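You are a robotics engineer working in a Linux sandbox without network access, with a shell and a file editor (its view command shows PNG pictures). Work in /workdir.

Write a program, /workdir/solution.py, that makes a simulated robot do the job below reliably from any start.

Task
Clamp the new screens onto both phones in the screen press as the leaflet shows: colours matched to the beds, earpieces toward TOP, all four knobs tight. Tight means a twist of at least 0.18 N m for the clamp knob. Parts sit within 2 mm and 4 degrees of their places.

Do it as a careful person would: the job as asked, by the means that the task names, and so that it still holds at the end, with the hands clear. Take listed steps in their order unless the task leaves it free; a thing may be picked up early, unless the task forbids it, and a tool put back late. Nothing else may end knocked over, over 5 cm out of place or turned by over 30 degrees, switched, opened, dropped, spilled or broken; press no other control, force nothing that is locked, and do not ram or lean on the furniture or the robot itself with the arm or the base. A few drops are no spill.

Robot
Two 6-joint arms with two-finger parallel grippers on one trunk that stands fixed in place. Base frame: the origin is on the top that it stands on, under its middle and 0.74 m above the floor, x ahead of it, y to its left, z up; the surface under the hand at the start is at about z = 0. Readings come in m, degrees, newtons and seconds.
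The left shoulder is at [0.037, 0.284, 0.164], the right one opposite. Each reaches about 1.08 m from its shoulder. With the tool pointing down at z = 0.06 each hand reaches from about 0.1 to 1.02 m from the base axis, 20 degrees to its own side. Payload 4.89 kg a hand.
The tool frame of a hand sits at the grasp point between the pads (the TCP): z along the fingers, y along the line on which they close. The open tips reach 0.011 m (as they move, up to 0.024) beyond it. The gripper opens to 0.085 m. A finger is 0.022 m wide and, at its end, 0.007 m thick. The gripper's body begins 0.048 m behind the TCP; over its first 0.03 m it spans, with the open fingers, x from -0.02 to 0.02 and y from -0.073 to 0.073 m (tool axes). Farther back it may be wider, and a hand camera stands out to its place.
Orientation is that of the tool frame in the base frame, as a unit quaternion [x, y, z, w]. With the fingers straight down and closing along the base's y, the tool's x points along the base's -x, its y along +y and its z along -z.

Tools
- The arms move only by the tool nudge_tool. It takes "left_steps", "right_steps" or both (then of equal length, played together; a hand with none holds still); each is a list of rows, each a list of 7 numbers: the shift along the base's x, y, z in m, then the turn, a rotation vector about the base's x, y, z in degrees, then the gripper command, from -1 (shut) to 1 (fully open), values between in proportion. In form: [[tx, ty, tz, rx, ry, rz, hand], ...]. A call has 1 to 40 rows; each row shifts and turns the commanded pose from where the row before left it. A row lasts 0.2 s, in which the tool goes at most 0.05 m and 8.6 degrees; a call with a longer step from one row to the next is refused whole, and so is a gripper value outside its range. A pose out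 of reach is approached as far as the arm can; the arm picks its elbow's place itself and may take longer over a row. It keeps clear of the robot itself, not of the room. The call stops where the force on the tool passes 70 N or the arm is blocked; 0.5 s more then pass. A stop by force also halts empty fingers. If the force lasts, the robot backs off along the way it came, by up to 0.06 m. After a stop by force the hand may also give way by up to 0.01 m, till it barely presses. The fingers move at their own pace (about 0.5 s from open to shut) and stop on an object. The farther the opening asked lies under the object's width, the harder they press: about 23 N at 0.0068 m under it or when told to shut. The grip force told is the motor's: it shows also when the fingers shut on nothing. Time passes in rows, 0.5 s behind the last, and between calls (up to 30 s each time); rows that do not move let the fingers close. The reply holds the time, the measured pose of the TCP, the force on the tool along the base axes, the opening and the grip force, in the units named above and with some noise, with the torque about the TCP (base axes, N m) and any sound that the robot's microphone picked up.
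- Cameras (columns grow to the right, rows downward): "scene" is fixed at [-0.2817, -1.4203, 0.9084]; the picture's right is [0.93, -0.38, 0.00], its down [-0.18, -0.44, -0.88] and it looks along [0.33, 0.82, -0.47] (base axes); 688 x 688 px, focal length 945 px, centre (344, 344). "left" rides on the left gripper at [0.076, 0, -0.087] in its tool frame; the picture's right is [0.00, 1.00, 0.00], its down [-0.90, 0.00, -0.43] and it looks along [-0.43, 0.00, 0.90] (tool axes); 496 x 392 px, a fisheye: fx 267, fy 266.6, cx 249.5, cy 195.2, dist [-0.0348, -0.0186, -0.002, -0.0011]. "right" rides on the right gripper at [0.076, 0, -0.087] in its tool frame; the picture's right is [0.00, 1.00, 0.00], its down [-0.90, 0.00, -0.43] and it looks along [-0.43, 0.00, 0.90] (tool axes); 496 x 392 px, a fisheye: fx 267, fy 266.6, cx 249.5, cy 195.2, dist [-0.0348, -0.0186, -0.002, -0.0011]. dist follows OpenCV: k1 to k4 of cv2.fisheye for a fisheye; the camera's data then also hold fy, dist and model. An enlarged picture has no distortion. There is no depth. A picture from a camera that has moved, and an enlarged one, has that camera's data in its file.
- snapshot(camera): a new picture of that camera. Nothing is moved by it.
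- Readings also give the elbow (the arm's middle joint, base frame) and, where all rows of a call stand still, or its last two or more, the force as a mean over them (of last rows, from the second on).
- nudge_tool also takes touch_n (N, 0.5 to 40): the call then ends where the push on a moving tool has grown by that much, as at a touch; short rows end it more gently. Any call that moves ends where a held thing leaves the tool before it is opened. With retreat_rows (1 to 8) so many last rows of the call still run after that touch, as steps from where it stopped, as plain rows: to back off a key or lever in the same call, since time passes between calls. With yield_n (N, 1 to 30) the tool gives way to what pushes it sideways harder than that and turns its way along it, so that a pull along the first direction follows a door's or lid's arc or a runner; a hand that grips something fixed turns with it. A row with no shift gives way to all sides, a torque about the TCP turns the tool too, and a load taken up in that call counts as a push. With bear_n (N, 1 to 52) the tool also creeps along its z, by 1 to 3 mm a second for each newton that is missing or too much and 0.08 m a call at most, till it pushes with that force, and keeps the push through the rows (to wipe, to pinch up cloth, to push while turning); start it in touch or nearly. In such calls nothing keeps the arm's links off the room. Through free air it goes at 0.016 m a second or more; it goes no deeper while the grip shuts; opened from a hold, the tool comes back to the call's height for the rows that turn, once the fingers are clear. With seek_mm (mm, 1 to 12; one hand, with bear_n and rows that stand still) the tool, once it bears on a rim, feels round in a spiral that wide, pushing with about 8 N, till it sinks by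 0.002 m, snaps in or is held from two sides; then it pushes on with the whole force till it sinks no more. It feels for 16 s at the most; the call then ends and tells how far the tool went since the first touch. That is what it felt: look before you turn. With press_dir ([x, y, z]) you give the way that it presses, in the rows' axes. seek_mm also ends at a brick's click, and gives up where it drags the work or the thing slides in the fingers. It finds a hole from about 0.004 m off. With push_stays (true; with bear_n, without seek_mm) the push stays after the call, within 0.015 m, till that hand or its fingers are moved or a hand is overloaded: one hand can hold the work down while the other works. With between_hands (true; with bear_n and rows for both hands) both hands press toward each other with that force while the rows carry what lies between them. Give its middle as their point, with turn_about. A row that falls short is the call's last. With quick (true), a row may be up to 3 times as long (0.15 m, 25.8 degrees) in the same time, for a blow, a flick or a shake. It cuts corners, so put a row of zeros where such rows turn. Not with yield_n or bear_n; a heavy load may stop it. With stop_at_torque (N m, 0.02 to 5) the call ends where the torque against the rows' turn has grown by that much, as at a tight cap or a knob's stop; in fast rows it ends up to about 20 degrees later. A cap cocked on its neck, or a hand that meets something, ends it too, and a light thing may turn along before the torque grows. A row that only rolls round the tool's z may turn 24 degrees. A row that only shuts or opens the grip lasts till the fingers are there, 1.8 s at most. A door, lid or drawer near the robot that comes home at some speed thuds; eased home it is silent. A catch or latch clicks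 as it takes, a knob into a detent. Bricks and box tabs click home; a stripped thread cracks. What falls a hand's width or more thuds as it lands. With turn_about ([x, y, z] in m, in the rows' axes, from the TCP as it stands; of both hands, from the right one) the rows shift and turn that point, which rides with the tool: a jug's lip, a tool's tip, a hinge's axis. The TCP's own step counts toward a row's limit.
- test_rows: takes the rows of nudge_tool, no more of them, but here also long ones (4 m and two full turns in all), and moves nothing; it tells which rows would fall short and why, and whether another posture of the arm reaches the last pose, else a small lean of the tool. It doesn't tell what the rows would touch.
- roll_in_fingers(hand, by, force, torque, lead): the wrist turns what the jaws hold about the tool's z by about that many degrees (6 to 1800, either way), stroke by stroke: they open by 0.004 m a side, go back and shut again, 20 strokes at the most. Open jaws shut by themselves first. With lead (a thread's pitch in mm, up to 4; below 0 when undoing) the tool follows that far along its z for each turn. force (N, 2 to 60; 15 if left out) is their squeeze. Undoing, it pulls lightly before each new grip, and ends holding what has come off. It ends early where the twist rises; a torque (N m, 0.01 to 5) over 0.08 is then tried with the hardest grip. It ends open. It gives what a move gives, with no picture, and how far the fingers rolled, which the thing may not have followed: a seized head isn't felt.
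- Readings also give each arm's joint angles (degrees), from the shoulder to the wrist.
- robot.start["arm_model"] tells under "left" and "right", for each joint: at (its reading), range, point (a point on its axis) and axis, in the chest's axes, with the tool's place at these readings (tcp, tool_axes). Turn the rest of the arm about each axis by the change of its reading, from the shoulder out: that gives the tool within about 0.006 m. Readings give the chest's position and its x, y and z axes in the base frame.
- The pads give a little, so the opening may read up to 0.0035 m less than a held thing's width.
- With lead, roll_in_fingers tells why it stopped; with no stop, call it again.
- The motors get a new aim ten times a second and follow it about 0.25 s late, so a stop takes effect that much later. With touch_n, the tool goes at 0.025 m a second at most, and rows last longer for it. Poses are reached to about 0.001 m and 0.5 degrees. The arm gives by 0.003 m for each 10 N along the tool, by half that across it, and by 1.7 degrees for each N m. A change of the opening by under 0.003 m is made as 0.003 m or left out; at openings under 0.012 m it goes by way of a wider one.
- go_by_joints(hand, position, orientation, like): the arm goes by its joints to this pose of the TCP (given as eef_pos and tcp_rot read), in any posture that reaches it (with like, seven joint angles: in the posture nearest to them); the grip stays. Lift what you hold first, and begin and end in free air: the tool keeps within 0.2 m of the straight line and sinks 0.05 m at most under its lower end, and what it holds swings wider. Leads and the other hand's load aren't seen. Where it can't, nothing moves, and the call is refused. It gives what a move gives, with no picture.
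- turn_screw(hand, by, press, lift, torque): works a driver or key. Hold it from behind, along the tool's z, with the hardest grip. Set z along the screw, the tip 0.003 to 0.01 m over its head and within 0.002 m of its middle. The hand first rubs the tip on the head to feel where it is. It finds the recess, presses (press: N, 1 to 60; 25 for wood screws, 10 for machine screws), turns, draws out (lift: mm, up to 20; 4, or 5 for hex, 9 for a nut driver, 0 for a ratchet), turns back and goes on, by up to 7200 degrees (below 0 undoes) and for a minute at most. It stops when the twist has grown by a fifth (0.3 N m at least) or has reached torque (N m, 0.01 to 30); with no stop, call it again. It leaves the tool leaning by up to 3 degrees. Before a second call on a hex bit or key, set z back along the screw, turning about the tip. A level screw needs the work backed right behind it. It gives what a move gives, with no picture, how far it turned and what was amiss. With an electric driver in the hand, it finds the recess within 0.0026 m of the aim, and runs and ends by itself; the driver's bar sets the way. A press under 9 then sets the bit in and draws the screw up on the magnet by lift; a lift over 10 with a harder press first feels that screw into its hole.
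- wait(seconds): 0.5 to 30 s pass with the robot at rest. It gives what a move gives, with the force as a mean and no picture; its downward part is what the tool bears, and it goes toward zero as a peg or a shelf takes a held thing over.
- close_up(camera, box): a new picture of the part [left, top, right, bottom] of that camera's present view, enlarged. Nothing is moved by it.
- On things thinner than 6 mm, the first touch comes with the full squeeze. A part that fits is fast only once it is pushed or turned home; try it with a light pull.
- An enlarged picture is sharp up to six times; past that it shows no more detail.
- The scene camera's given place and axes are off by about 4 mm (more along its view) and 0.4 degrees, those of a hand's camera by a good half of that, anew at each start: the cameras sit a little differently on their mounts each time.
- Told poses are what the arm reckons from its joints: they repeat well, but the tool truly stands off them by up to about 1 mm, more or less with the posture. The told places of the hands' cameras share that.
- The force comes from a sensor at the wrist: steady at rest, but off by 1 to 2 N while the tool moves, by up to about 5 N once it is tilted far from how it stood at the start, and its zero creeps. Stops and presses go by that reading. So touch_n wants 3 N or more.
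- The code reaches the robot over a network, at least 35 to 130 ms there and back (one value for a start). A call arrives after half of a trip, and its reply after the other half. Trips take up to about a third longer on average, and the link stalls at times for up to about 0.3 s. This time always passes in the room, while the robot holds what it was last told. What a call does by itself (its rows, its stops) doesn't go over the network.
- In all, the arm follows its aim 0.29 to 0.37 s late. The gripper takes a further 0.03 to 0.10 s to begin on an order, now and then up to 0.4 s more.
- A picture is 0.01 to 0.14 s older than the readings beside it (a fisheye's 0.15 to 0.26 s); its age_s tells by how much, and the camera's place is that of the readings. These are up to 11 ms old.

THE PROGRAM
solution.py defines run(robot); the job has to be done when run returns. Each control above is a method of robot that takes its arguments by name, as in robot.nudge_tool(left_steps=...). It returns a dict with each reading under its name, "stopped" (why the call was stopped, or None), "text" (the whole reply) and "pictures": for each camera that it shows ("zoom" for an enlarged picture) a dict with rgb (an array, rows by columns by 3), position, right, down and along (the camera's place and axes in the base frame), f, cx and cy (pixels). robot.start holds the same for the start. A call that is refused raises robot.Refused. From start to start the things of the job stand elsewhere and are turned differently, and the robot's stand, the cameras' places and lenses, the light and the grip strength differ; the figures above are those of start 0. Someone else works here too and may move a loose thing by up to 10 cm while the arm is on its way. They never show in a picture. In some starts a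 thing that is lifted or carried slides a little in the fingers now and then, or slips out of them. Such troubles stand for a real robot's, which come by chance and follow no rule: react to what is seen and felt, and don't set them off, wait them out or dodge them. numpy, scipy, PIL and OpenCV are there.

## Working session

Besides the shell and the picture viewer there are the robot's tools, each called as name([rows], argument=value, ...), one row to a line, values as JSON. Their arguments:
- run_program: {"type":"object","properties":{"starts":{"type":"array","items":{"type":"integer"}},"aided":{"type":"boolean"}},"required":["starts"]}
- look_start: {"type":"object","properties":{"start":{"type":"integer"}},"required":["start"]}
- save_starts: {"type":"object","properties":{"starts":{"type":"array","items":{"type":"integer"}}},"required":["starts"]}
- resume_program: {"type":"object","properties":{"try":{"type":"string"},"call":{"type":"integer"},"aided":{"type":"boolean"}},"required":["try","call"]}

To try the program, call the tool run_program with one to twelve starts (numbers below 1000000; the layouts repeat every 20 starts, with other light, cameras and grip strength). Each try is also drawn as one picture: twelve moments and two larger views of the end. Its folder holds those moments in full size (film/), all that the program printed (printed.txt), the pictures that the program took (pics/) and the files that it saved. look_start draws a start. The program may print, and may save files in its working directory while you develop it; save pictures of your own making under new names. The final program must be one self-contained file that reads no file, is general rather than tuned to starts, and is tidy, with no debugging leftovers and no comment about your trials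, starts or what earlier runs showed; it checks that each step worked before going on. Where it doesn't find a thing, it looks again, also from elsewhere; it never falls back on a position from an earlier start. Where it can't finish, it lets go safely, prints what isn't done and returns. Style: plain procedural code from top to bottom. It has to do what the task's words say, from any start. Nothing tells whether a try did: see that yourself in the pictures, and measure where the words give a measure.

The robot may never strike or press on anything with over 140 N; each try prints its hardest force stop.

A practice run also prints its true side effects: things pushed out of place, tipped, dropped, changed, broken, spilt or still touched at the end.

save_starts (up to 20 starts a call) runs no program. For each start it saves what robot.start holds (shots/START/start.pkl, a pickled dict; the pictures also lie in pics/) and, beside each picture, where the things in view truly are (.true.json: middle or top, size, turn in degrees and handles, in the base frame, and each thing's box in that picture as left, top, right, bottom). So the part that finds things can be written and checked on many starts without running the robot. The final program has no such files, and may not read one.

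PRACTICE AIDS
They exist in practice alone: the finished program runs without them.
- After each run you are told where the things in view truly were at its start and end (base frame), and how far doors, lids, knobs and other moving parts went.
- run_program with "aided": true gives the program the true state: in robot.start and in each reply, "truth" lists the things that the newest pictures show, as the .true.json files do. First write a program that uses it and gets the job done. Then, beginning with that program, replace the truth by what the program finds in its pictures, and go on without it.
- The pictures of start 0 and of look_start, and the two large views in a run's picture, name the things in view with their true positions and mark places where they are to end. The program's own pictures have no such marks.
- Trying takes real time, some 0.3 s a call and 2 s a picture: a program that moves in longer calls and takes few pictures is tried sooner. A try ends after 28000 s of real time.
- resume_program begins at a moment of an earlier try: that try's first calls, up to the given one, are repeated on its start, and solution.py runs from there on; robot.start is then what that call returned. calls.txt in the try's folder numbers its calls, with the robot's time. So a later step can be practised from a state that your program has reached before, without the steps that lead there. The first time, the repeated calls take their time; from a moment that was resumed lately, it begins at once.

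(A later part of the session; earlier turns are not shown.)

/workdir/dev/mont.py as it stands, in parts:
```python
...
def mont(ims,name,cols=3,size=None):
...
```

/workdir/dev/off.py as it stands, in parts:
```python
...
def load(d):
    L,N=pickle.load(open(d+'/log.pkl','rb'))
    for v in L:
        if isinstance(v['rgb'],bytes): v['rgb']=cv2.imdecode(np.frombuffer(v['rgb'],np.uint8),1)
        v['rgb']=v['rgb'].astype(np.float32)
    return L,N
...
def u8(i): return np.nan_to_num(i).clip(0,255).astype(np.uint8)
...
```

```bash
cd /workdir; cat dev/src/30_vision.py dev/src/40_find.py
```

```text
# ---------------------------------------------------------------- outlines in pictures

def rectangle(length, width, corner, x=0.0, y=0.0, z=0.0, spacing=0.003):
    """An outline: rows of a point and its outward normal."""
    rows = []
    for s in (-1, 1):
        for t in np.linspace(-1, 1, int((length - 2 * corner) / spacing) + 2):
            rows.append((x + t * (length / 2 - corner), y + s * width / 2, z, 0, s, 0))
        for t in np.linspace(-1, 1, int((width - 2 * corner) / spacing * 1.5) + 2):
            rows.append((x + s * length / 2, y + t * (width / 2 - corner), z, s, 0, 0))
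    return np.array(rows, float)


def circle(radius, x=0.0, count=22):
    turns = np.arange(count) * 2 * np.pi / count
    return np.array([(x + radius * np.cos(a), radius * np.sin(a), 0, np.cos(a), np.sin(a), 0) for a in turns])


def outline(kind, eye=(0, 0, 1)):
    """The edges on a thing's top face. Of a knob, the eye sees the lower edge of the near side instead."""
    if kind == "beds":
        return np.vstack([rectangle(*size, 0.006, y=side * BED_Y, spacing=0.005)
                          for side in (-1, 1) for size in ((0.112, 0.048), (0.088, 0.034))])
    if kind == "knob":
        edges = circle(0.0137, count=44)
        toward = np.array(eye[:2]) - edges[:, :2]
        near = (toward * edges[:, 3:5]).sum(1) > 0
        edges[near, :2] += toward[near] * KNOB_RIM / (eye[2] + KNOB_RIM)
        return edges
    if kind == "bar":
        return np.vstack([rectangle(0.1892, 0.0152, 0.001, spacing=0.004),
                          circle(0.004, -STUD_X), circle(0.004, STUD_X)])
    edges = [rectangle(0.124, 0.057, 0.009)]
    if kind == "body":
        edges += [rectangle(0.009, 0.038, 0.002, -0.0495), rectangle(0.058, 0.038, 0.002, -0.010),
                  rectangle(0.1167, 0.0498, 0.008, spacing=0.006), rectangle(0.1183, 0.0512, 0.008, spacing=0.006)]
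    if kind == "screen":
        edges += [rectangle(0.009, 0.013, 0.0015, 0.0425, -0.0185, spacing=0.001)]
    return np.vstack(edges)


def project(view, points):
    """The pixels of points in the base frame, for a plain lens or a fisheye."""
    local = apply(inv(view["pose"]), points)
    x, y, z = local[..., 0], local[..., 1], local[..., 2]
    if "dist" in view:
        aside = np.hypot(x, y) + 1e-12
        angle = np.minimum(np.arctan2(aside, z), 1.4)
        scale = angle * np.polyval([*view["dist"][::-1], 1], angle ** 2) / aside
    else:
        scale = 1 / np.maximum(z, 1e-3)
    return np.stack([view["cx"] + view["f"] * scale * x, view["cy"] + view["f"] * scale * y], -1)


def sample(image, pixels):
    """The colours at these pixels; NaN outside the picture."""
    return cv2.remap(image, pixels.astype(np.float32), None, cv2.INTER_LINEAR, borderValue=(np.nan,) * 3)


def flatten(view, middle, half, step):
    """The picture as it lies on a square of a plane: the image, the frame of its first cell and the step."""
    ticks = np.arange(next_fast_len(int(2 * half / step))) * step
    x, y = np.meshgrid(ticks, ticks)
    plane = middle @ frame(-half, -half)
    blur = max(0.5, 0.4 * step * view["f"] / gap(view["pose"], middle)[0])
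    pixels = project(view, apply(plane, np.stack([x, y, 0 * x], -1)))
    return sample(cv2.GaussianBlur(view["rgb"], (0, 0), blur), pixels), plane, step


def patch(view, pose, x, y, length, width):
    """The colours on a rectangle in a thing's frame, one to a row."""
    xs, ys = np.meshgrid(x + np.linspace(-0.5, 0.5, 9) * length, y + np.linspace(-0.5, 0.5, 9) * width)
    return sample(view["rgb"], project(view, apply(pose, np.stack([xs, ys, 0 * xs], -1)))).reshape(-1, 3)


def search(flat, edges, yaws, least):
    """The places in a flattened picture where an outline follows its edges: (score, pose), best first."""
    image, plane, step = flat
    dy, dx = np.gradient(image, axis=(0, 1))
    xx, yy, xy = (dx * dx).sum(2), (dy * dy).sum(2), (dx * dy).sum(2)
    field = np.nan_to_num(np.dstack([xx - yy, 2 * xy]) / (xx + yy + 25)[..., None])
    spectrum = fft2(cv2.GaussianBlur(field, (0, 0), 0.8) @ np.array([1, 1j], np.complex64))
    scores = []
    for yaw in yaws:
        cells = np.rint(apply(frame(yaw=yaw), edges[:, :3]) / step).astype(int)
        heading = np.arctan2(edges[:, 4], edges[:, 3]) + np.radians(yaw)
        template = np.zeros_like(spectrum)
        np.add.at(template, (cells[:, 1], cells[:, 0]), np.exp(2j * heading) / len(edges))
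        scores.append(ifft2(spectrum * fft2(template).conj()).real)
    best, turn = np.max(scores, 0), np.argmax(scores, 0)
    peaks = np.argwhere((best >= least) & (best == maximum_filter(best, int(0.02 / step))))
    found = [(best[row, column], plane @ frame(column * step, row * step, 0, yaws[turn[row, column]]))
             for row, column in peaks]
    return sorted(found, key=lambda place: -place[0])


def find_edges(view, pose, edges, reach):
    """For each point of an outline: whether an edge lies within reach, its pixel, its normal in mm a pixel."""
    points, normals = apply(pose, edges[:, :3]), edges[:, 3:] @ pose[:3, :3].T
    pixels = project(view, points)
    across = (project(view, points + 1e-4 * normals) - pixels) / 1e-4
    along = project(view, points + 1e-4 * np.cross(pose[:3, 2], normals)) - pixels
    normal = np.c_[along[:, 1], -along[:, 0]] / norm(along, axis=1)[:, None]
    scale = np.abs((across * normal).sum(1)) + 1e-6
    step = 0.125 / np.median(scale)
    count = int(reach / step) + 8
    offsets = np.arange(-count - 24, count + 25) * step
    profile = sample(view["rgb"], pixels[:, None] + across[:, None] * offsets[:, None])
    slope = np.nan_to_num(norm(gaussian_filter1d(profile, 7, axis=1, order=1), axis=2))[:, 24:-24]
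    offsets = offsets[24:-24]
    crest = (slope[:, 1:-1] > slope[:, :-2]) & (slope[:, 1:-1] >= slope[:, 2:]) & (slope[:, :-2] * slope[:, 2:] > 0)
    merit = slope[:, 1:-1] * crest * (1 - 0.7 * (offsets[1:-1] / offsets[-1]) ** 2)
    good = merit.max(1) / (step * scale) > 3
    return good, pixels + across * offsets[1:-1][merit.argmax(1), None], 1000 * normal / scale[:, None]


def adjust(model, edges, slack, reaches):
    """Fits an outline to pictures. model turns a vector, of which slack gives the likely size, into
    the outline's pose and the views. Gives the vector and the share of the outline that was seen."""
    values = np.zeros(len(slack))
    for reach in reaches:
        pose, views = model(values)
        found = [find_edges(view, pose, edges, reach) for view in views]

        def misfit(values):
            pose, views = model(values)
            return np.concatenate([((project(view, apply(pose, edges[:, :3])) - pixels) * normal).sum(1)[good]
                                   for view, (good, pixels, normal) in zip(views, found)])

        def cost(values):
            miss = misfit(values) / (250 * reach)
            return np.r_[np.sign(miss) * np.sqrt(np.log1p(miss ** 2)) * 0.4, values / slack]

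        values = least_squares(cost, values, x_scale=slack, max_nfev=15).x
    shown = [np.isfinite(sample(view["rgb"], project(view, apply(pose, edges[None, :, :3])))).mean() for view in views]
    return values, np.sum(np.abs(misfit(values)) < 500 * reaches[-1]) / len(edges) / np.maximum(shown, 0.5).sum()


def fit(view, pose, edges, slack, reaches):
    """A pose made to fit one picture, and the share of the outline that was seen."""
    change, share = adjust(lambda change: (pose @ small(change), [view]), edges, np.array(slack, float), reaches)
    return pose @ small(change), share



def measure(view, kind, planes, yaws, slack):
    """The pose of a thing that lies near the middle of one of some planes; or None."""
    edges = outline(kind, (inv(planes[0]) @ view["pose"])[:3, 3])
    places = []
    for plane in planes:
        found = search(flatten(view, plane, SIZE[kind][0] / 2 + 0.03, 0.0015), edges, yaws, 0.25)
        places += [(score, pose) for score, pose in found if gap(pose, plane)[0] < 0.025][:1]
    fits = [fit(view, pose, edges, slack, (0.003, 0.0015, 0.001))
            for _, pose in sorted(places, key=lambda place: -place[0])[:4]]
    pose, share = max(fits, key=lambda fitted: fitted[1], default=(None, 0))
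    return pose if share > 0.6 else None


# ---------------------------------------------------------------- telling things apart

RED, GREEN, BLUE = (1, -1, 0), (-1, 2, -1), (-1, 0, 1)
YELLOW, COOL = (1, 1, -2), (-2, 1, 1)


def tint(colours, hue, percentile=50):
    """How far some colours lean toward a hue, whatever their brightness."""
    return np.percentile(colours @ np.array(hue) / (colours.sum(-1) + 10), percentile)


def identify_slab(view, pose):
    """Which of the phone-sized parts lies at a pose, turned so that x points to its earpiece; or None."""
    face, middle = patch(view, pose, 0, 0, 0.11, 0.045), patch(view, pose, -0.01, 0, 0.04, 0.03)
    if tint(face, RED, 15) > 0.14:
        return dict(kind="pad", colour=None, pose=pose)
    if not abs(tint(middle, COOL)) < 0.22:
        return None
    for turned in (pose, pose @ frame(yaw=180)):
        blue_strip = tint(patch(view, turned, -0.0495, 0, 0.012, 0.03), BLUE, 75) - tint(middle, BLUE)
        yellow_strip = tint(patch(view, turned, 0.017, 0, 0.01, 0.03), YELLOW, 85) - tint(middle, YELLOW)
        if blue_strip > 0.06 and yellow_strip > 0.1:
            rim = np.median([patch(view, turned, -0.01, side * 0.022, 0.05, 0.001) for side in (-1, 1)])
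            return dict(kind="body", colour="white" if rim > 1.1 * np.median(middle) else "black", pose=turned)
        label, beside = (tint(patch(view, turned, 0.0425, y, 0.007, 0.01), GREEN, 60) for y in (-0.0185, 0.0185))
        if label > 0.1 and label - beside > 0.1:
            ends = min(np.median(patch(view, turned, x, 0, 0.004, 0.036)) for x in (-0.057, 0.057))
            white = ends > max(110, 1.6 * np.percentile(patch(view, turned, 0, 0, 0.09, 0.04).mean(1), 10))
            return dict(kind="screen", colour="white" if white else "black", pose=turned)
    dark, light = np.percentile(face.mean(1), (5, 95))
    if dark > max(90, 0.5 * light) and abs(tint(face, COOL)) < 0.13:
        return dict(kind="plate", colour=None, pose=pose)
    return None


def identify_bar(view, pose):
    face = patch(view, pose, 0, 0, 0.15, 0.006)
    sides = [tint(patch(view, pose, 0, y, 0.15, 0.004), YELLOW) for y in (-0.02, 0.02)]
    if tint(face, YELLOW, 25) > max(0.2, max(sides) + 0.1) and tint(face, RED) < 0.15:
        return dict(kind="bar", colour=None, pose=pose)
    return None


def identify_knob(view, pose):
    top = patch(view, pose, 0, 0, 0.016, 0.016)
    around = sample(view["rgb"], project(view, apply(pose, circle(0.021)[None, :, :3])))[0]
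    grey = abs(tint(top, COOL)) < 0.13 and np.median(top) < 1.15 * np.median(around)
    if grey and tint(around, COOL, 30) - tint(top, COOL) > 0.08:
        return dict(kind="knob", colour=None, pose=pose)
    return None


def identify(view, kind, pose):
    """What lies at a pose that has this kind's shape; or None."""
    return {"knob": identify_knob, "bar": identify_bar}.get(kind, identify_slab)(view, pose)


def detect(view, kind, middle, half, step):
    """The things of this kind's shape whose tops lie near a plane, best first."""
    if kind == "knob":
        shape, yaws, least = circle(0.0137), [0], 0.45
    elif kind == "bar":
        shape, yaws, least = rectangle(0.19, 0.016, 0.001), range(0, 180, 3), 0.6
    else:
        shape, yaws, least = outline("pad"), range(0, 180, 4), 0.6
    things = []
    for score, pose in search(flatten(view, middle, half, step), shape, yaws, least):
        if all(apart(pose, thing["pose"]) > 0.4 * SIZE[kind][0] for thing in things):
            thing = identify(view, kind, pose)
            if thing:
                things.append(dict(thing, score=score))
    return things


def vote(sightings):
    """One thing for each cluster of sightings, as most of them have it; the best attested first."""
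    things = []
    for best in sorted(sightings, key=lambda seen: -seen["score"]):
        near = [seen for seen in sightings if apart(seen["pose"], best["pose"]) < 0.015]
        alike = [seen for seen in near if (seen["kind"], seen["colour"]) == (best["kind"], best["colour"])]
        things.append(dict(best, votes=sum(seen["score"] ** 4 for seen in alike)))
    kept = []
    for thing in sorted(things, key=lambda thing: -thing["votes"]):
        if all(apart(thing["pose"], other["pose"]) > 0.027 for other in kept):
            kept.append(thing)
    return kept


def find_things(views):
    """The loose things on the table in some survey pictures."""
    sightings = []
    for view in views:
        for kind, top, step in (("pad", 0.016, 0.003), ("bar", 0.01, 0.003), ("knob", 0.02, 0.002)):
            sightings += detect(view, kind, raised(view["aim"], top), 0.36, step)
    return vote(sightings)


def find_beds(views):
    """The rough pose of the press's beds, but for which end is TOP; or None."""
    found = [place for view in views for place in
             search(flatten(view, raised(view["aim"], BED_Z), 0.36, 0.003), outline("beds"), range(-90, 90, 4), 0.7)]
    return max(found, key=lambda place: place[0])[1] if found else None


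def find_mat(views):
    """Where the bare green mat shows: a mask, the frame of its first cell and the step."""
    mat = 0
    for view in views:
        image, plane, step = flatten(view, frame(0.35, 0.05), 0.8, 0.004)
        green = (image @ np.array(GREEN) > 0.14 * image.sum(2)) & (image.mean(2) > 45)
        mat = mat | cv2.morphologyEx(green.astype(np.uint8), cv2.MORPH_OPEN, np.ones((4, 4)))
    return mat, plane, step


def find_room(mat, plane, step):
    """From the mat's outline: the x of the back wall, the y of the left wall and the leaflet's foot."""
    back, left = plane[:2, 3] + step * np.array([np.flatnonzero(mat.sum(axis) > 0.15 / step)[-1] for axis in (0, 1)])
    foot = rectangle(0.1, LEAFLET_WIDTH, 0.002, x=0.05, spacing=0.002)
    foot = np.vstack([foot[foot[:, 3] < 0][::4], foot[(foot[:, 3] == 0) & (foot[:, 0] < 0.06)]])
    found = search((255 * mat[..., None].astype(np.float32), plane, step), foot, range(-20, 21), 0.5)
    return back, left, next((pose for _, pose in found if back - 0.4 < pose[0, 3] < back - 0.1), None)



def read_beds(view, beds):
    """The pose of the beds with x toward their TOP mark, and the side on which the white bed lies."""
    def unevenness(end):
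        return sum(patch(view, beds, end * 0.0505, side * BED_Y, 0.005, 0.016).mean(1).std() for side in (-1, 1))

    if unevenness(-1) > unevenness(1):
        beds = beds @ frame(yaw=180)
    return beds, max((-1, 1), key=lambda side: np.median(patch(view, beds, 0, side * BED_Y, 0.08, 0.028)))
```

```bash
cd /workdir; cat dev/src/50_survey.py dev/src/60_job.py
```

```text
# ---------------------------------------------------------------- looking round

def begin(robot):
    """Notes what the robot tells of itself and parks both arms."""
    note(robot.start)
    lens = robot.start["pictures"]
    NOW.update(lens=lens, mount={hand: inv(tool(hand)) @ camera_pose(lens[hand]) for hand in HANDS},
               base={hand: np.array(robot.start["arm_model"][hand]["point"][0][:2]) for hand in HANDS},
               aim={hand: tool(hand) for hand in HANDS}, opening=dict.fromkeys(HANDS, FULL_OPEN),
               correction=dict.fromkeys(HANDS, np.eye(4)), beds={}, working=None, surveys=0,
               loose=[], placed=[], empty=[], room=[block(frame(0.6, 0, 0.3), 1, 2, 0.3)])
    NOW["parked"] = {hand: arm_spheres(hand, stations(hand)[-1]) for hand in HANDS}
    for hand in HANDS:
        pass_through(robot, hand, [raised(tool(hand), 0.06), *stations(hand)])


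def survey(robot):
    """Pictures of the whole table. Each survey looks from other places than the one before."""
    views, variant = [], (0, 1, -1)[NOW["surveys"] % 3]
    NOW["surveys"] += 1
    for hand in sorted(HANDS, key=lambda hand: hand != NOW["working"]):
        use(robot, hand)
        set_opening(robot, hand, FULL_OPEN if tool(hand)[2, 3] > 0.1 else NOW["opening"][hand])
        for y, twists in ((0.05, (-135, -45, 45, 135)), (0.31, (135, 45, -45, -135))):
            spot = frame(0.35 + 0.02 * variant, SIDE[hand] * y + 0.04, 0.42)
            for twist in twists:
                above = spot @ frame(yaw=to_polar(hand, spot @ DOWN)[0] + twist + 20 * variant)
                if travel(robot, hand, above @ DOWN):
                    aim = above @ frame(0.095, 0, -0.42)
                    views.append(dict(look(robot, hand, corners(aim, 0.5, 0.5)), aim=frame(*aim[:3, 3])))
    return views


def list_loose(views):
    """Notes the things that are still to be put in place: of each sort the best attested, as many as are needed."""
    def near(thing, poses):
        return any(apart(thing["pose"], pose) < 0.03 for pose in poses)

    NOW["mat"], NOW["loose"] = find_mat(views), []
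    for thing in sorted(find_things(views), key=lambda thing: near(thing, NOW["empty"])):
        x, y = (inv(NOW["leaflet"]) @ thing["pose"])[:2, 3]
        placed = [other["pose"] for other in NOW["placed"] if other["kind"] == thing["kind"]]
        known = like(thing, NOW["loose"] + NOW["placed"])
        needed = 4 if thing["kind"] == "knob" else 1 if thing["colour"] else 2
        if len(known) < needed and not near(thing, placed) and not (x > 0 and abs(y) < LEAFLET_WIDTH / 2):
            NOW["loose"].append(thing)


def like(thing, things):
    return [other for other in things if (other["kind"], other["colour"]) == (thing["kind"], thing["colour"])]


def fixtures(beds, back, left, leaflet):
    """The fixed obstacles: table, walls, leaflet, the robot's mast and the press with its pins and studs."""
    press = raised(beds, -BED_Z)
    blocks = [block(frame(), 3, 3, 0.1), block(frame(back + 0.1, 0, 2), 0.2, 3, 2), block(frame(0, left + 0.1, 2), 3, 0.2, 2),
              block(leaflet @ frame(pitch=-LEAFLET_SLOPE) @ frame(LEAFLET_LENGTH / 2), LEAFLET_LENGTH, LEAFLET_WIDTH, 0.2, 0.008),
              block(frame(z=0.06), 0, 0, 0.06, 0.055), block(raised(press, PRESS_SIZE[2]), *PRESS_SIZE)]
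    posts = [(x, y, PIN_TOP) for x, y in PINS] + [(STUD_X, 0, STUD_TOP)]
    spots = {(a * x, b * y + side * BED_Y, top) for x, y, top in posts for a, b, side in product((-1, 1), repeat=3)}
    return blocks + [block(press @ frame(x, y, top - 0.003), 0, 0, top, 0.003) for x, y, top in spots]


def calibrate(robot, hand, rough):
    """Looks at the empty beds from many sides. That tells where they are for this arm, and how its camera sits."""
    use(robot, hand)
    swing = to_polar(hand, rough @ DOWN)[0]
    middle = frame(*rough[:3, 3], swing)
    spots = [frame(z=0.24), frame(z=0.12, yaw=-150), frame(z=0.12, yaw=-75), frame(z=0.12, yaw=75), frame(z=0.12, yaw=150),
             frame(0, 0.06, 0.14), frame(0, -0.06, 0.14), frame(0.06, 0, 0.14), frame(0.05, 0, 0.13, pitch=25)]
    views = [look(robot, hand, corners(rough, 0.135, 0.16)) for spot in spots if travel(robot, hand, middle @ spot @ DOWN)]

    def model(values):
        return (rough @ small([*values[6:9], 0, 0, values[9]]),
                [dict(view, pose=view["pose"] @ small(values[:6])) for view in views])

    slack = np.array([2, 2, 2, 0.3, 0.3, 0.3, 20, 20, 1, 10])
    values, share = adjust(model, outline("beds"), slack, (0.006, 0.003, 0.0015, 0.001))
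    if len(views) < 5 or share < 0.8:
        return False
    beds, views = model(values)
    NOW["correction"][hand] = small(values[:6])
    NOW["beds"][hand], NOW["white_side"] = read_beds(views[0], beds)
    return True


def get_bearings(robot):
    """Finds the press, the room and the parts."""
    views = []
    for _ in range(3):
        views += survey(robot)
        beds, (back, left, NOW["leaflet"]) = find_beds(views), find_room(*find_mat(views))
        if beds is None or NOW["leaflet"] is None:
            continue
        NOW["room"] = fixtures(beds, back, left, NOW["leaflet"])
        list_loose(views)
        if all(hand in NOW["beds"] or calibrate(robot, hand, beds) for hand in (NOW["working"], OTHER[NOW["working"]])):
            NOW["room"] = fixtures(NOW["beds"][NOW["working"]], back, left, NOW["leaflet"])
            return
    raise RuntimeError("the press and its leaflet were not found")


# ---------------------------------------------------------------- choosing a hold

def holds(thing):
    """The ways to hold a thing, each with a cost: the tool's pose in the thing's frame. The tool
    may lean about the line on which the fingers close, to reach what lies close to an arm's foot."""
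    kind = thing["kind"]
    depth = min(GRIP_DEPTH[kind], thing["pose"][2, 3] - 0.001)
    turns = range(0, 360, 30) if kind == "knob" else (0, 180)
    offsets = {"knob": (0,), "bar": (0, 20, -20, 45, -45, 90)}.get(kind, (0, 12, -12, 24, -24, 42, -42))
    for turn, lean, offset in product(turns, (0, 15, -15, 30, -30, 45), offsets):
        tip = frame(offset / 1000 - 0.008 * np.sign(lean), 0, 0.011 * abs(np.sin(np.radians(lean))) - depth, pitch=lean)
        cost = abs(lean) / 10 + (lean < 0) + abs(offset) / 8
        yield cost, frame(yaw=turn) @ tip @ frame(z=finger_reach(SIZE[kind][1])) @ DOWN


def alike(kind, pose):
    """The poses in which a thing lies just as it does in this one."""
    turns = {"body": (0,), "screen": (0,), "knob": range(0, 360, 30)}.get(kind, (0, 180))
    return [pose @ frame(yaw=turn) for turn in turns]


def spare_places(kind, near):
    """Poses on the bare mat, in easy reach and close to a pose, where a thing can be set down for a new grip."""
    length, width, thickness = SIZE[kind]
    mat, plane, step = NOW["mat"]
    footprint = rectangle(length + 0.02, width + 0.04, 0, spacing=0.008)[:, :3]
    places = []
    for x, y, turn in product(np.arange(0.15, 0.55, 0.025), np.arange(-0.45, 0.55, 0.025), (0, -45, 45)):
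        place = frame(x, y, thickness, angles(near)[0] + turn)
        columns, rows, _ = np.rint(apply(inv(plane) @ place, np.vstack([footprint, footprint / 2])) / step).astype(int).T
        if mat[rows, columns].all() and all(apart(place, frame(*base)) > 0.22 for base in NOW["base"].values()):
            places.append(place)
    return sorted(places, key=lambda place: apart(place, near))[:40:4]


def hovering(kind, place):
    """A thing's pose above its place, clear of the studs if that is on the press."""
    bottom = place[2, 3] - SIZE[kind][2]
    return raised(place, STUD_TOP + 0.012 - bottom if bottom > BED_Z - 0.003 else 0.035)


def plan_fetch(hand, thing, hold):
    """The free path on which the open fingers come down round a thing; or None."""
    gripped = thing["pose"] @ hold
    path = line(backed(gripped, LOOK_BACK + 0.02), gripped)
    return path if is_free(hand, path[::-1], hand_spheres(SIZE[thing["kind"]][1] + PLAY), obstacles(but=thing), 0) else None


def plan_carry(hand, thing, hold, place):
    """A free path on which a gripped thing gets to a place; or None."""
    kind, blocks = thing["kind"], obstacles(but=thing)
    lifted, above = backed(thing["pose"] @ hold, LIFT), hovering(kind, place) @ hold
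    descent = line(above, place @ hold)
    if not is_free(hand, descent[::-1], hand_spheres(SIZE[kind][1] + PLAY), blocks, 0):
        return None
    carry = next(routes(hand, lifted, above, load_spheres(kind, inv(hold)), blocks), None)
    return carry and carry + descent


def choose_hold(robot, thing, places):
    """The easiest hand, hold and place that the robot can do, with that hand ready; or None.
    places gives for each hand the poses that would do."""
    options = []
    for hand, (cost, hold) in product(HANDS, holds(thing)):
        out, _, twist = to_polar(hand, thing["pose"] @ hold)[1:4]
        options.append((cost + 0.5 * (hand != NOW["working"]) + (out > 0.8) + abs(twist) / 300, hand, hold))
    for _, hand, hold in sorted(options, key=lambda option: option[0]):
        fetch = plan_fetch(hand, thing, hold)
        for place in places[hand] if fetch else []:
            carry = plan_carry(hand, thing, hold, place)
            if not carry:
                continue
            use(robot, hand)
            approach = next(routes(hand, NOW["aim"][hand], fetch[0], hand_spheres(FULL_OPEN), obstacles()), None)
            if not (approach and in_reach(robot, hand, approach, fetch)):
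                break
            if in_reach(robot, hand, approach, fetch, carry):
                return hand, hold, place
    return None


# ---------------------------------------------------------------- picking up and putting down

def holding(hand, kind):
    return NOW["opening"][hand] == 0 and abs(NOW[hand + "_grip_width"] - SIZE[kind][1]) < 0.004


def let_go(robot, hand, kind):
    """Opens the fingers and draws them up."""
    set_opening(robot, hand, SIZE[kind][1] + PLAY)
    slide(robot, hand, raised(NOW["aim"][hand], 0.03), 0.01)


def sight(robot, hand, thing):
    """A thing that should lie about here, as the hand's camera sees it; or None."""
    kind, expected = thing["kind"], thing["pose"]
    length, width, thickness = SIZE[kind]
    view = look(robot, hand, corners(expected, length + 0.03, width + 0.03))
    if kind == "knob":
        pose = measure(view, kind, [expected], [0], (5, 5, 1, 0.1, 0.1, 0.1))
    else:
        planes = [expected] + [raised(expected, bottom + thickness - expected[2, 3]) for bottom in (0, REST_Z, 0.024, PIN_TOP)]
        pose = measure(view, kind, planes, range(-12, 13, 2), (5, 5, 3, 3, 3, 5))
    if pose is None:
        return None
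    seen = identify(view, kind, pose)
    if seen is None:
        return dict(thing, pose=pose) if kind != "bar" else None
    return seen if like(thing, [seen]) else None


def measure_grip(robot, hand, kind):
    """Notes how a held thing sits in the fingers, where it may slide and tip. Tells whether it sits as before."""
    length, width, _ = SIZE[kind]
    before = tool(hand) @ NOW["grip"]
    view = look(robot, hand, corners(before, length + 0.03, width + 0.02))
    if kind == "knob":
        pose = measure(view, kind, [before], [0], (5, 5, 2, 0.1, 0.1, 0.1))
    else:
        planes = [before @ frame(z=-sunk, pitch=tip) for sunk in (0, 0.003) for tip in (0, *range(-30, 31, 4))]
        pose = measure(view, kind, planes, [0], (5, 1, 3, 1.5, 4, 1.5))
    if pose is None:
        return True
    NOW["grip"] = inv(tool(hand)) @ pose
    distance, angle = gap(before, pose)
    return distance < 0.004 and angle < 4


def pick(robot, hand, thing, hold):
    """Grips a thing from where the hand looks at it, and lifts it. Tells whether it is held."""
    kind, gripped = thing["kind"], thing["pose"] @ hold
    if settle(robot, hand, backed(gripped, 0.025)):
        slide(robot, hand, backed(NOW["aim"][hand], -0.025), 0.004, touch_n=5)
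    if gap(tool(hand), gripped)[0] < 0.0025:
        set_opening(robot, hand, 0)
    NOW["grip"] = inv(tool(hand)) @ thing["pose"]
    if not holding(hand, kind):
        set_opening(robot, hand, SIZE[kind][1] + PLAY)
    slide(robot, hand, backed(gripped, LIFT), 0.008)
    return holding(hand, kind)


def lower(robot, hand, kind, seated):
    """Lowers a held thing till it touches. Tells whether the tool got down to where the thing is seated."""
    def is_down():
        return tool(hand)[2, 3] - seated[2, 3] < (0.0025 if kind in SLABS else 0.004)

    if not settle(robot, hand, raised(seated, 0.025)):
        return False
    slide(robot, hand, raised(NOW["aim"][hand], -0.028), 0.002, touch_n=4)
    if kind == "knob" and holding(hand, kind) and not is_down():
        move(robot, hand, [NOW["aim"][hand]] * 6, bear_n=8, seek_mm=4, press_dir=[0, 0, -1])
    return is_down()


def put(robot, hand, kind, place):
    """Carries a held thing to a place and lets go of it once it is seated there. Tells whether it did."""
    above = hovering(kind, place)
    for x, y in ((0, 0), (0, 0), (0, 0), (0.7, 0), (-0.7, 0), (0, 0.7), (0, -0.7)):
        if not (holding(hand, kind) and travel(robot, hand, above @ inv(NOW["grip"]), load_spheres(kind, NOW["grip"]))):
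            return False
        if not measure_grip(robot, hand, kind):
            continue
        seated = place @ small([x, y, 0, 0, 0, 0]) @ inv(NOW["grip"])
        if not is_free(hand, [seated], hand_spheres(SIZE[kind][1] + PLAY), obstacles(), -0.004):
            return False
        if lower(robot, hand, kind, seated) and holding(hand, kind):
            let_go(robot, hand, kind)
            return True
        slide(robot, hand, above @ inv(NOW["grip"]), 0.008)
    return False


def set_aside(robot, hand, thing):
    """Puts a held thing that won't go to its place down again, where it lay or on the bare mat."""
    kind = thing["kind"]
    origin = [thing["pose"]] if thing["pose"][2, 3] - SIZE[kind][2] < REST_Z + 0.002 else []
    for place in spare_places(kind, tool(hand) @ NOW["grip"]) + origin:
        if put(robot, hand, kind, place):
            NOW["loose"].append(dict(thing, pose=place))
        if not holding(hand, kind):
            return
    raise RuntimeError(f"there is no room to put down a {kind}")


def lies_at(thing, place):
    """Whether a thing lies in its place, well within what is allowed."""
    pose = thing["pose"]
    return (apart(pose, place) < 0.0015 and abs(pose[2, 3] - place[2, 3]) < max(0.0025, SIZE[thing["kind"]][2] / 2)
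            and min(gap(pose, turned)[1] for turned in alike(thing["kind"], place)) < 2.5)


def shift(robot, thing, goal):
    """One attempt to take a loose thing to its goal, a pose in the frame of the beds. Tells whether it lies there."""
    kind = thing["kind"]
    goals = {hand: sorted(alike(kind, NOW["beds"][hand] @ goal), key=lambda place: gap(thing["pose"], place)[1])
             for hand in HANDS}
    direct = choose_hold(robot, thing, goals)
    choice = direct or choose_hold(robot, thing, dict.fromkeys(HANDS, spare_places(kind, thing["pose"])))
    if choice:
        hand, hold, place = choice
        travel(robot, hand, backed(thing["pose"] @ hold, LOOK_BACK))
        set_opening(robot, hand, SIZE[kind][1] + PLAY)
    NOW["loose"] = [other for other in NOW["loose"] if other is not thing]
    seen = choice and sight(robot, hand, thing)
    if not seen:
        NOW["empty"].append(thing["pose"])
        return False
    if direct and kind != "knob" and lies_at(seen, place):
        return True
    if gap(seen["pose"], thing["pose"])[1] > 20 or not plan_fetch(hand, seen, hold):
        NOW["loose"].append(seen)
        return False
    if not pick(robot, hand, seen, hold):
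        return False
    if not put(robot, hand, kind, place):
        if holding(hand, kind):
            set_aside(robot, hand, seen)
        return False
    if direct and kind == "knob":
        return run_down(robot, goal)
    travel(robot, hand, backed(place @ hold, LOOK_BACK))
    seen = sight(robot, hand, dict(thing, pose=place))
    if seen and direct and lies_at(seen, place):
        return True
    NOW["loose"] += [seen] if seen else []
    return False


def bring(robot, part):
    """Takes a part to its goal. What isn't where it was last seen is looked for anew."""
    place = NOW["beds"][NOW["working"]] @ part["goal"]
    for _ in range(12):
        things = like(part, NOW["loose"])
        if not things:
            list_loose(survey(robot))
        elif shift(robot, min(things, key=lambda thing: apart(thing["pose"], place)), part["goal"]):
            NOW["placed"].append(dict(part, pose=place))
            return
    raise RuntimeError(f"a {part['kind']} could not be brought to its place")


# ---------------------------------------------------------------- the knobs

def grip_knob(robot, goal):
    """Grips the knob on a stud from straight above. Gives the hand that holds it, or None."""
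    opening = SIZE["knob"][1] + PLAY
    for hand in (NOW["working"], OTHER[NOW["working"]]):
        use(robot, hand)
        stud = frame(*(NOW["beds"][hand] @ goal)[:2, 3], KNOB_GRIP_Z + finger_reach(SIZE["knob"][1]))
        gripped = stud @ frame(yaw=to_polar(hand, stud @ DOWN)[0] + 80) @ DOWN
        if travel(robot, hand, raised(gripped, 0.04)):
            set_opening(robot, hand, opening)
            if settle(robot, hand, raised(gripped, 0.022)):
                slide(robot, hand, raised(NOW["aim"][hand], -0.022), 0.004, touch_n=5)
            if gap(tool(hand), gripped)[0] < 0.003:
                set_opening(robot, hand, 0)
            if holding(hand, "knob"):
                return hand
            let_go(robot, hand, "knob")
    return None


def roll(robot, hand, angle, torque):
    """Turns the gripped knob down its thread. Tells whether its twist rose to the torque first."""
    reply = note(robot.roll_in_fingers(hand=hand, by=angle, force=15, torque=torque, lead=PITCH))
    NOW["aim"][hand], NOW["opening"][hand] = tool(hand), SIZE["knob"][1] + PLAY
    return bool(reply["stopped"])


def run_down(robot, goal):
    """Screws a knob down to just above the bar, so that the bar stays level. Tells whether the knob is there."""
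    hand = grip_knob(robot, goal)
    if hand:
        for _ in range(2):
            if roll(robot, hand, 900, 0.08):
                break
        let_go(robot, hand, "knob")
    return bool(hand)


def holds_twist(robot, hand):
    """Turns the gripped knob on slowly. Tells whether it stood firm against more than the twist asked for."""
    start = NOW["aim"][hand]
    move(robot, hand, [start @ frame(yaw=turn) for turn in np.arange(1, 39)], stop_at_torque=PROOF_TORQUE)
    return "torque" in (NOW["stopped"] or "")


def tighten(robot, knobs):
    """Goes round the knobs, half a turn each, till all stop; then round again till all stand the proof."""
    stopped = [False] * len(knobs)
    for _ in range(16):
        proving, firm = all(stopped), []
        for index, knob in enumerate(knobs):
            hand = grip_knob(robot, knob["goal"])
            if not hand:
                raise RuntimeError("a knob could not be gripped")
            firm.append(proving and holds_twist(robot, hand))
            if not firm[-1]:
                stopped[index] |= roll(robot, hand, 180, TORQUE)
            let_go(robot, hand, "knob")
        if all(firm):
            return
    raise RuntimeError("a knob does not get tight")


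# ---------------------------------------------------------------- the job

def list_parts():
    """The parts in the leaflet's order, each with its goal in the frame of the beds."""
    parts, top = [], 0.0
    for kind, (_, _, thickness) in SIZE.items():
        top += thickness + (THREAD if kind == "knob" else 0)
        for side, x in product((1, -1), (-STUD_X, STUD_X) if kind == "knob" else (0,)):
            colour = ("white" if side == NOW["white_side"] else "black") if kind in ("body", "screen") else None
            parts.append(dict(kind=kind, colour=colour, goal=frame(x, side * BED_Y, top)))
    return parts


def give_up(robot):
    """Sets down what the working hand holds, right where it is, and lifts the hand."""
    hand = NOW["working"]
    if hand and NOW["opening"][hand] == 0:
        slide(robot, hand, raised(NOW["aim"][hand], 0.02 - tool(hand)[2, 3]), 0.004, touch_n=4)
        set_opening(robot, hand, min(NOW[hand + "_grip_width"] + PLAY, FULL_OPEN))
    if hand:
        slide(robot, hand, backed(NOW["aim"][hand], LOOK_BACK), 0.01, touch_n=10)


def run(robot):
    try:
        begin(robot)
        get_bearings(robot)
        parts = list_parts()
        for part in parts:
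            bring(robot, part)
        tighten(robot, parts[-4:])
        travel(robot, NOW["working"], stations(NOW["working"])[0])
        print("Both screens are clamped and all four knobs are tight.")
    except (RuntimeError, robot.Refused) as reason:
        give_up(robot)
        missing = [kind for kind in SIZE if sum(part["kind"] == kind for part in NOW["placed"]) < (4 if kind == "knob" else 2)]
        print(f"Not done: {reason}. The knobs are not tight. Still to be put in place: {', '.join(missing) or 'nothing'}.")
```

```bash
cd /workdir; cat dev/dbg.py dev/off.py dev/v.sh; cat dev/exp3.py; cat dev/t8.py
```

```text
# ---- development hooks
import pickle as _pickle, time as _time, traceback as _tb
_LOG = []; _F = open('dbg.txt', 'w'); _T0 = _time.process_time()
def _show(p):
    if p is None: return None
    return '[' + ' '.join(f'{v:.1f}' for v in [*(p[:3, 3] * 1000), *angles(p)]) + ']'
def _say(*a):
    print(f"{NOW.get('_clock', 0):6.1f} #{NOW.get('_calls', 0)}", *a, file=_F, flush=True)
def _wrap(name, after):
    f = globals()[name]
    def g(*a, **k):
        r = f(*a, **k); after(r, *a, **k); return r
    globals()[name] = g
class _Robot:
    def __init__(s, r): s.r = r; s.start = r.start; s.Refused = r.Refused
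    def __getattr__(s, n):
        def g(**k):
            r = getattr(s.r, n)(**k)
            NOW['_calls'] = NOW.get('_calls', 0) + 1
            if 'clock' in r: NOW['_clock'] = r['clock']
            if 'truth' in r: NOW['_truth'] = r['truth']
            if n == 'test_rows':
                NOW['_tests'] = NOW.get('_tests', 0) + 1
                if 'every row is in reach' not in r['text']: _say('   test:', r['text'][:170].replace('\n', ' | '))
            elif n in ('nudge_tool', 'roll_in_fingers', 'wait'):
                extra = [''.join(l + '\n' for l in r['text'].split('chest axes')[-1].split('\n')[1:] if not l.startswith('head pan'))]
                o = {a: b for a, b in k.items() if 'steps' not in a}
                if (extra and extra[0].strip()) or o:
                    h = 'left' if 'left_steps' in k or k.get('hand') == 'left' else 'right'
                    _say('   ', n, o, r[h + '_eef_pos'], r[h + '_grip_width'], r[h + '_ft_force'], (extra or [''])[0].replace('\n', ' | ').replace("the force on the tool changed by as much as was asked; the commanded pose now lies on the row's line, as far along as the tool got", 'touch')[:300])
            return r
        return g
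def _looked(v, robot, hand, points):
    _LOG.append(dict(v, rgb=cv2.imencode('.jpg', v['rgb'].astype(np.uint8), [1, 95])[1].tobytes(), hand=hand, tool=tool(hand), points=points, tag=_tb.extract_stack()[-3].name, truth=NOW.get('_truth')))
_wrap('look', _looked)
_wrap('fit', lambda r, *a: NOW.setdefault('_shares', []).append(round(float(r[1]), 2)))
_wrap('sight', lambda r, robot, hand, thing: _say(f' sight v{len(_LOG)-1}', r and (_show(r['pose']), 'rel', _show(inv(thing['pose']) @ r['pose'])), NOW.pop('_shares', None)))
_mg = measure_grip
def measure_grip(robot, hand, kind):
    g = NOW['grip']; r = _mg(robot, hand, kind)
    _say(f' grip v{len(_LOG)-1}', r, 'UNSEEN' if g is NOW['grip'] else _show(inv(g) @ NOW['grip']), NOW.pop('_shares', None)); return r
_wrap('choose_hold', lambda r, robot, thing, *a: _say('CHOOSE', thing['kind'], thing['colour'], _show(thing['pose']), r and (r[0], _show(r[1] @ DOWN), _show(r[2])), 'cpu', round(_time.process_time() - _T0)))
_wrap('travel', lambda r, robot, hand, goal, *a: r or _say(' travel failed', hand, _show(goal @ DOWN), 'at', _show(tool(hand) @ DOWN)))
_wrap('settle', lambda r, robot, hand, goal: r or _say(' settle failed', _show(inv(goal) @ tool(hand))))
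_wrap('holds_twist', lambda r, robot, hand: _say(' proof', r, round(to_polar(hand, tool(hand))[3] - 80, 1), NOW[hand + '_ft_torque']))
_wrap('pick', lambda r, robot, hand, *a: _say(' pick', r, NOW[hand + '_grip_width']))
_wrap('lower', lambda r, robot, hand, kind, seated: _say(' lower', r, ((tool(hand) - seated)[:3, 3] * 1000).round(1), round(gap(tool(hand), seated)[1], 2)))
_wrap('put', lambda r, *a: r or _say(' put failed'))
_wrap('shift', lambda r, *a: _say('DONE' if r else 'FAILED'))
_wrap('list_loose', lambda r, *a: _say(f'LOOSE v{len(_LOG)-1}', ' '.join(f"{t['kind']}({t['pose'][0,3]:.3f},{t['pose'][1,3]:.3f},v{t['votes']:.1f})" for t in NOW['loose'])))
_wrap('find_room', lambda r, *a: _say('ROOM', round(r[0], 3), round(r[1], 3), _show(r[2])))
_wrap('calibrate', lambda r, robot, hand, rough: _say(f'CALIB v{len(_LOG)-1}', hand, r, _show(NOW['beds'].get(hand)), _show(NOW['correction'][hand]), NOW.get('white_side')))
_run = run
def run(robot):
    try:
        _run(_Robot(robot))
    finally:
        _say('END tests', NOW.get('_tests'), 'cpu', round(_time.process_time() - _T0))
        _pickle.dump((_LOG, {k: v for k, v in NOW.items()}), open('log.pkl', 'wb'))
import pickle,sys,glob,time,numpy as np,cv2
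sys.path.insert(0,'/workdir/dev'); from mont import mont
np.set_printoptions(precision=3,suppress=True,linewidth=200)
for f in sorted(glob.glob('/workdir/dev/src/*.py')): exec(compile(open(f).read(),f,'exec'))
LAY=pickle.load(open('/workdir/dev/layouts.pkl','rb'))
NAMES={'white phone body':('body','white'),'black phone body':('body','black'),'white phone screen':('screen','white'),'black phone screen':('screen','black'),'rubber pad':('pad',None),'pressure plate':('plate',None),'clamp bar':('bar',None),'clamp knob':('knob',None)}
def truth(k):
    return [dict(kind=NAMES[t['name']][0],colour=NAMES[t['name']][1],pose=frame(*t['centre'][:2],t['foot_top_z'][1],t['yaw']+90)) for t in LAY[k%20] if t['name'] in NAMES]
def load(d):
    L,N=pickle.load(open(d+'/log.pkl','rb'))
    for v in L:
        if isinstance(v['rgb'],bytes): v['rgb']=cv2.imdecode(np.frombuffer(v['rgb'],np.uint8),1)
        v['rgb']=v['rgb'].astype(np.float32)
    return L,N
def show(p): return (p[:3,3]*1000).round(2).tolist()+angles(p).round(2).tolist()
def u8(i): return np.nan_to_num(i).clip(0,255).astype(np.uint8)
def draw(im,v,pose,edges,c=(255,0,255)):
    for p in project(v,apply(pose,edges[:,:3])):
        if abs(p).max()<2000: cv2.circle(im,(int(round(p[0])),int(round(p[1]))),1,c,-1)
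    return im
#!/bin/bash
# usage: v.sh rundir [from-call] [n] [width]
grep -v "nudge_tool {'touch_n" $1/dbg.txt | grep -v "nudge_tool {} .*head pan, tilt: \[[-0-9., ]*\]$" | awk -v f=${2:-0} '{c=substr($2,2)+0; if (c>=f) { if ($3=="test:") {n++; if (n<=1) print} else { if (n>1) print "      ... " n " tests"; n=0; print}}}' | cut -c1-${4:-200} | head -${3:-80}

def _run(robot):
    N = _pickle.load(open('/workdir/runs/019_start106/log.pkl', 'rb'))[1]
    NOW.update({k: v for k, v in N.items() if not k.startswith('_')})
    note(robot.start)
    NOW.update(aim={h: tool(h) for h in HANDS}, working='left', opening=dict.fromkeys(HANDS, 0.085), loose=[], placed=[])
    hand = 'right'
    use(robot, hand)
    def true(name, near):
        t = min((t for t in robot.snapshot(camera='scene')['truth'] if name in t['name']), key=lambda t: norm(np.array(t['centre'][:2]) - near))
        return t
    spots = [np.array([0.337, -0.357]), np.array([0.5, -0.42])]
    at = spots[0]
    set_opening(robot, hand, 0.04)
    drops = 0
    for i in range(40):
        t = true('knob', at) if i == 0 or lost else dict(centre=[*at, 0.01], tilt=0)
        if i and lost: print(i, 'LOST', t)
        if t['tilt'] > 5:
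            for yaw in (0, 90, 180):
                if travel(robot, hand, frame(*t['centre'][:2], 0.1, yaw - 60) @ DOWN): look(robot, hand, corners(frame(*t['centre'][:2], 0.02), 0.06, 0.06))
            drops += 1
            if drops == 2: break
            t = true('knob', np.array([0.174, -0.259]))
        pose = frame(*t['centre'][:2], t['centre'][2] + 0.01)
        hold = frame(z=-0.015 + finger_reach(0.028)) @ DOWN
        thing = dict(kind='knob', colour=None, pose=pose)
        travel(robot, hand, backed(pose @ hold, 0.04))
        lost = True; at = np.array(t['centre'][:2])
        if not pick(robot, hand, thing, hold):
            print(i, 'pick failed'); continue
        to = frame(*spots[(i + 1) % 2], 0.02)
        ok = travel(robot, hand, raised(to, 0.05) @ hold)
        at = tool(hand)[:2, 3]
        if not holding(hand, 'knob'):
            print(i, 'lost in carry', at); set_opening(robot, hand, 0.04); continue
        measure_grip(robot, hand, 'knob')
        slide(robot, hand, raised(to, 0.01) @ hold)
        slide(robot, hand, raised(to, -0.003) @ hold, 0.002, touch_n=4)
        let_go(robot, hand, 'knob')
        lost = False
from off import *
R=pickle.load(open('dev/rooms.pkl','rb'))
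def use(robot,hand): NOW['working']=hand; NOW['aim'][hand]=stations(hand)[0]
import off; off.use=use; off.in_reach=lambda *a: True
for k in map(int,sys.argv[1:]):
    b,back,left,lf=R[k]
    NOW.update(base={'left':np.array([.06,.42]),'right':np.array([.06,-.42])},aim={},working='left',placed=[],white_side=1,beds={h:b for h in HANDS})
    NOW['parked']={h:arm_spheres(h,stations(h)[-1]) for h in HANDS}
    use(None,'left'); NOW['room']=fixtures(b,back,left,lf); NOW['loose']=truth(k); s='';t0=time.time()
    for part in list_parts():
        kind,colour,goal=part['kind'],part['colour'],part['goal']
        if not like(part,NOW['loose']): continue
        th=min([t for t in NOW['loose'] if (t['kind'],t['colour'])==(kind,colour)],key=lambda t:apart(t['pose'],b@goal))
        c=choose_hold(None,th,{h:alike(kind,b@goal) for h in HANDS})
        if c is None: s+=f" {kind}:NONE{th['pose'][:2,3]}"
        else:
            a=angles(c[1]@DOWN); s+=' '+c[0][0]+('' if abs(a[1])<1 else f"({kind} {a[1]:.0f})")
        NOW['loose']=[t for t in NOW['loose'] if t is not th]; NOW['placed'].append(dict(th,pose=b@goal))
    print(k,s,round(time.time()-t0,1),flush=True)
```

View /workdir/start0/pics/000_scene.png

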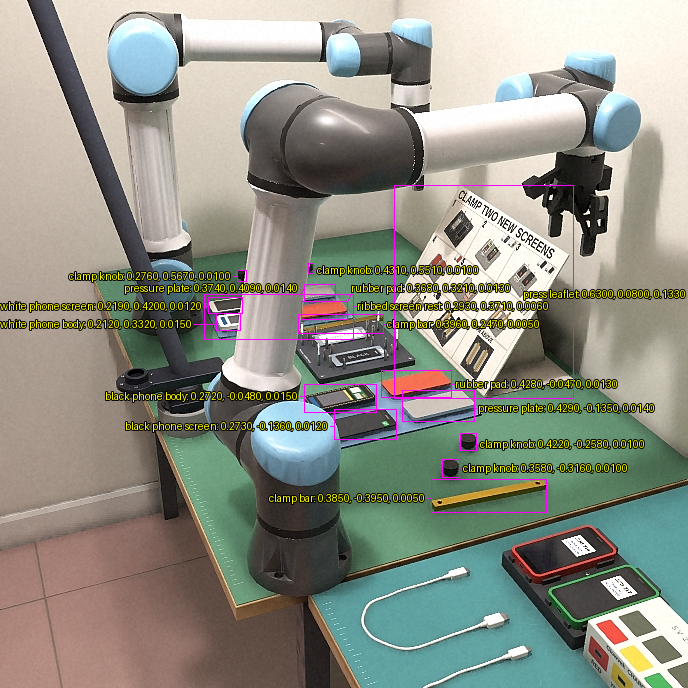

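```bash
cd /workdir; cat dev/mont.py; ls runs; cat > dev/t11.py <<'E'
from off import *
ims=[]
for d,ids in (('019_start112',(57,82,123,181)),('019_start106',(67,103)),('019_start103',(60,)),('021_start106',(0,15,22,23,24))):
    L,N=load('runs/'+d)
    for i in ids: ims.append(u8(L[i]['rgb'])); print(d,i,L[i]['rgb'].shape,L[i]['tag'])
mont(ims,'m11',4,400)
E
python3 dev/t11.py
```

```text
import cv2,numpy as np
def mont(ims,name,cols=3,size=None):
    if size: ims=[cv2.resize(i,(size,int(size*i.shape[0]/i.shape[1])),interpolation=cv2.INTER_AREA) for i in ims]
    ims=[cv2.cvtColor(i,cv2.COLOR_GRAY2RGB) if i.ndim==2 else i for i in ims]
    H=max(i.shape[0] for i in ims); W=max(i.shape[1] for i in ims)
    rows=(len(ims)+cols-1)//cols
    o=np.zeros((rows*H,cols*W,3),np.uint8)
    for k,i in enumerate(ims): o[k//cols*H:k//cols*H+i.shape[0],k%cols*W:k%cols*W+i.shape[1]]=i
    cv2.imwrite('/workdir/pics/'+name+'.png',o[...,::-1])
002_start1
003_start14
004_start1
005_start1
006_start1
007_start1
008_start1
009_start1
010_start3
011_start1
012_start1
013_start20
013_start21
013_start22
013_start23
013_start24
013_start25
013_start26
013_start27
013_start28
013_start29
014_start30
014_start31
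014_start32
014_start33
014_start34
014_start35
014_start36
014_start37
014_start38
014_start39
015_start100
015_start102
016_start100
017_start100
018_start100
019_start101
019_start103
019_start106
019_start112
020_start103
021_start106
019_start112 57 (496, 496, 3) sight
019_start112 82 (496, 496, 3) measure_grip
019_start112 123 (496, 496, 3) sight
019_start112 181 (496, 496, 3) sight
019_start106 67 (496, 496, 3) sight
019_start106 103 (496, 496, 3) sight
019_start103 60 (496, 496, 3) sight
021_start106 0 (496, 496, 3) measure_grip
021_start106 15 (496, 496, 3) measure_grip
021_start106 22 (496, 496, 3) _run
021_start106 23 (496, 496, 3) _run
021_start106 24 (496, 496, 3) _run
```

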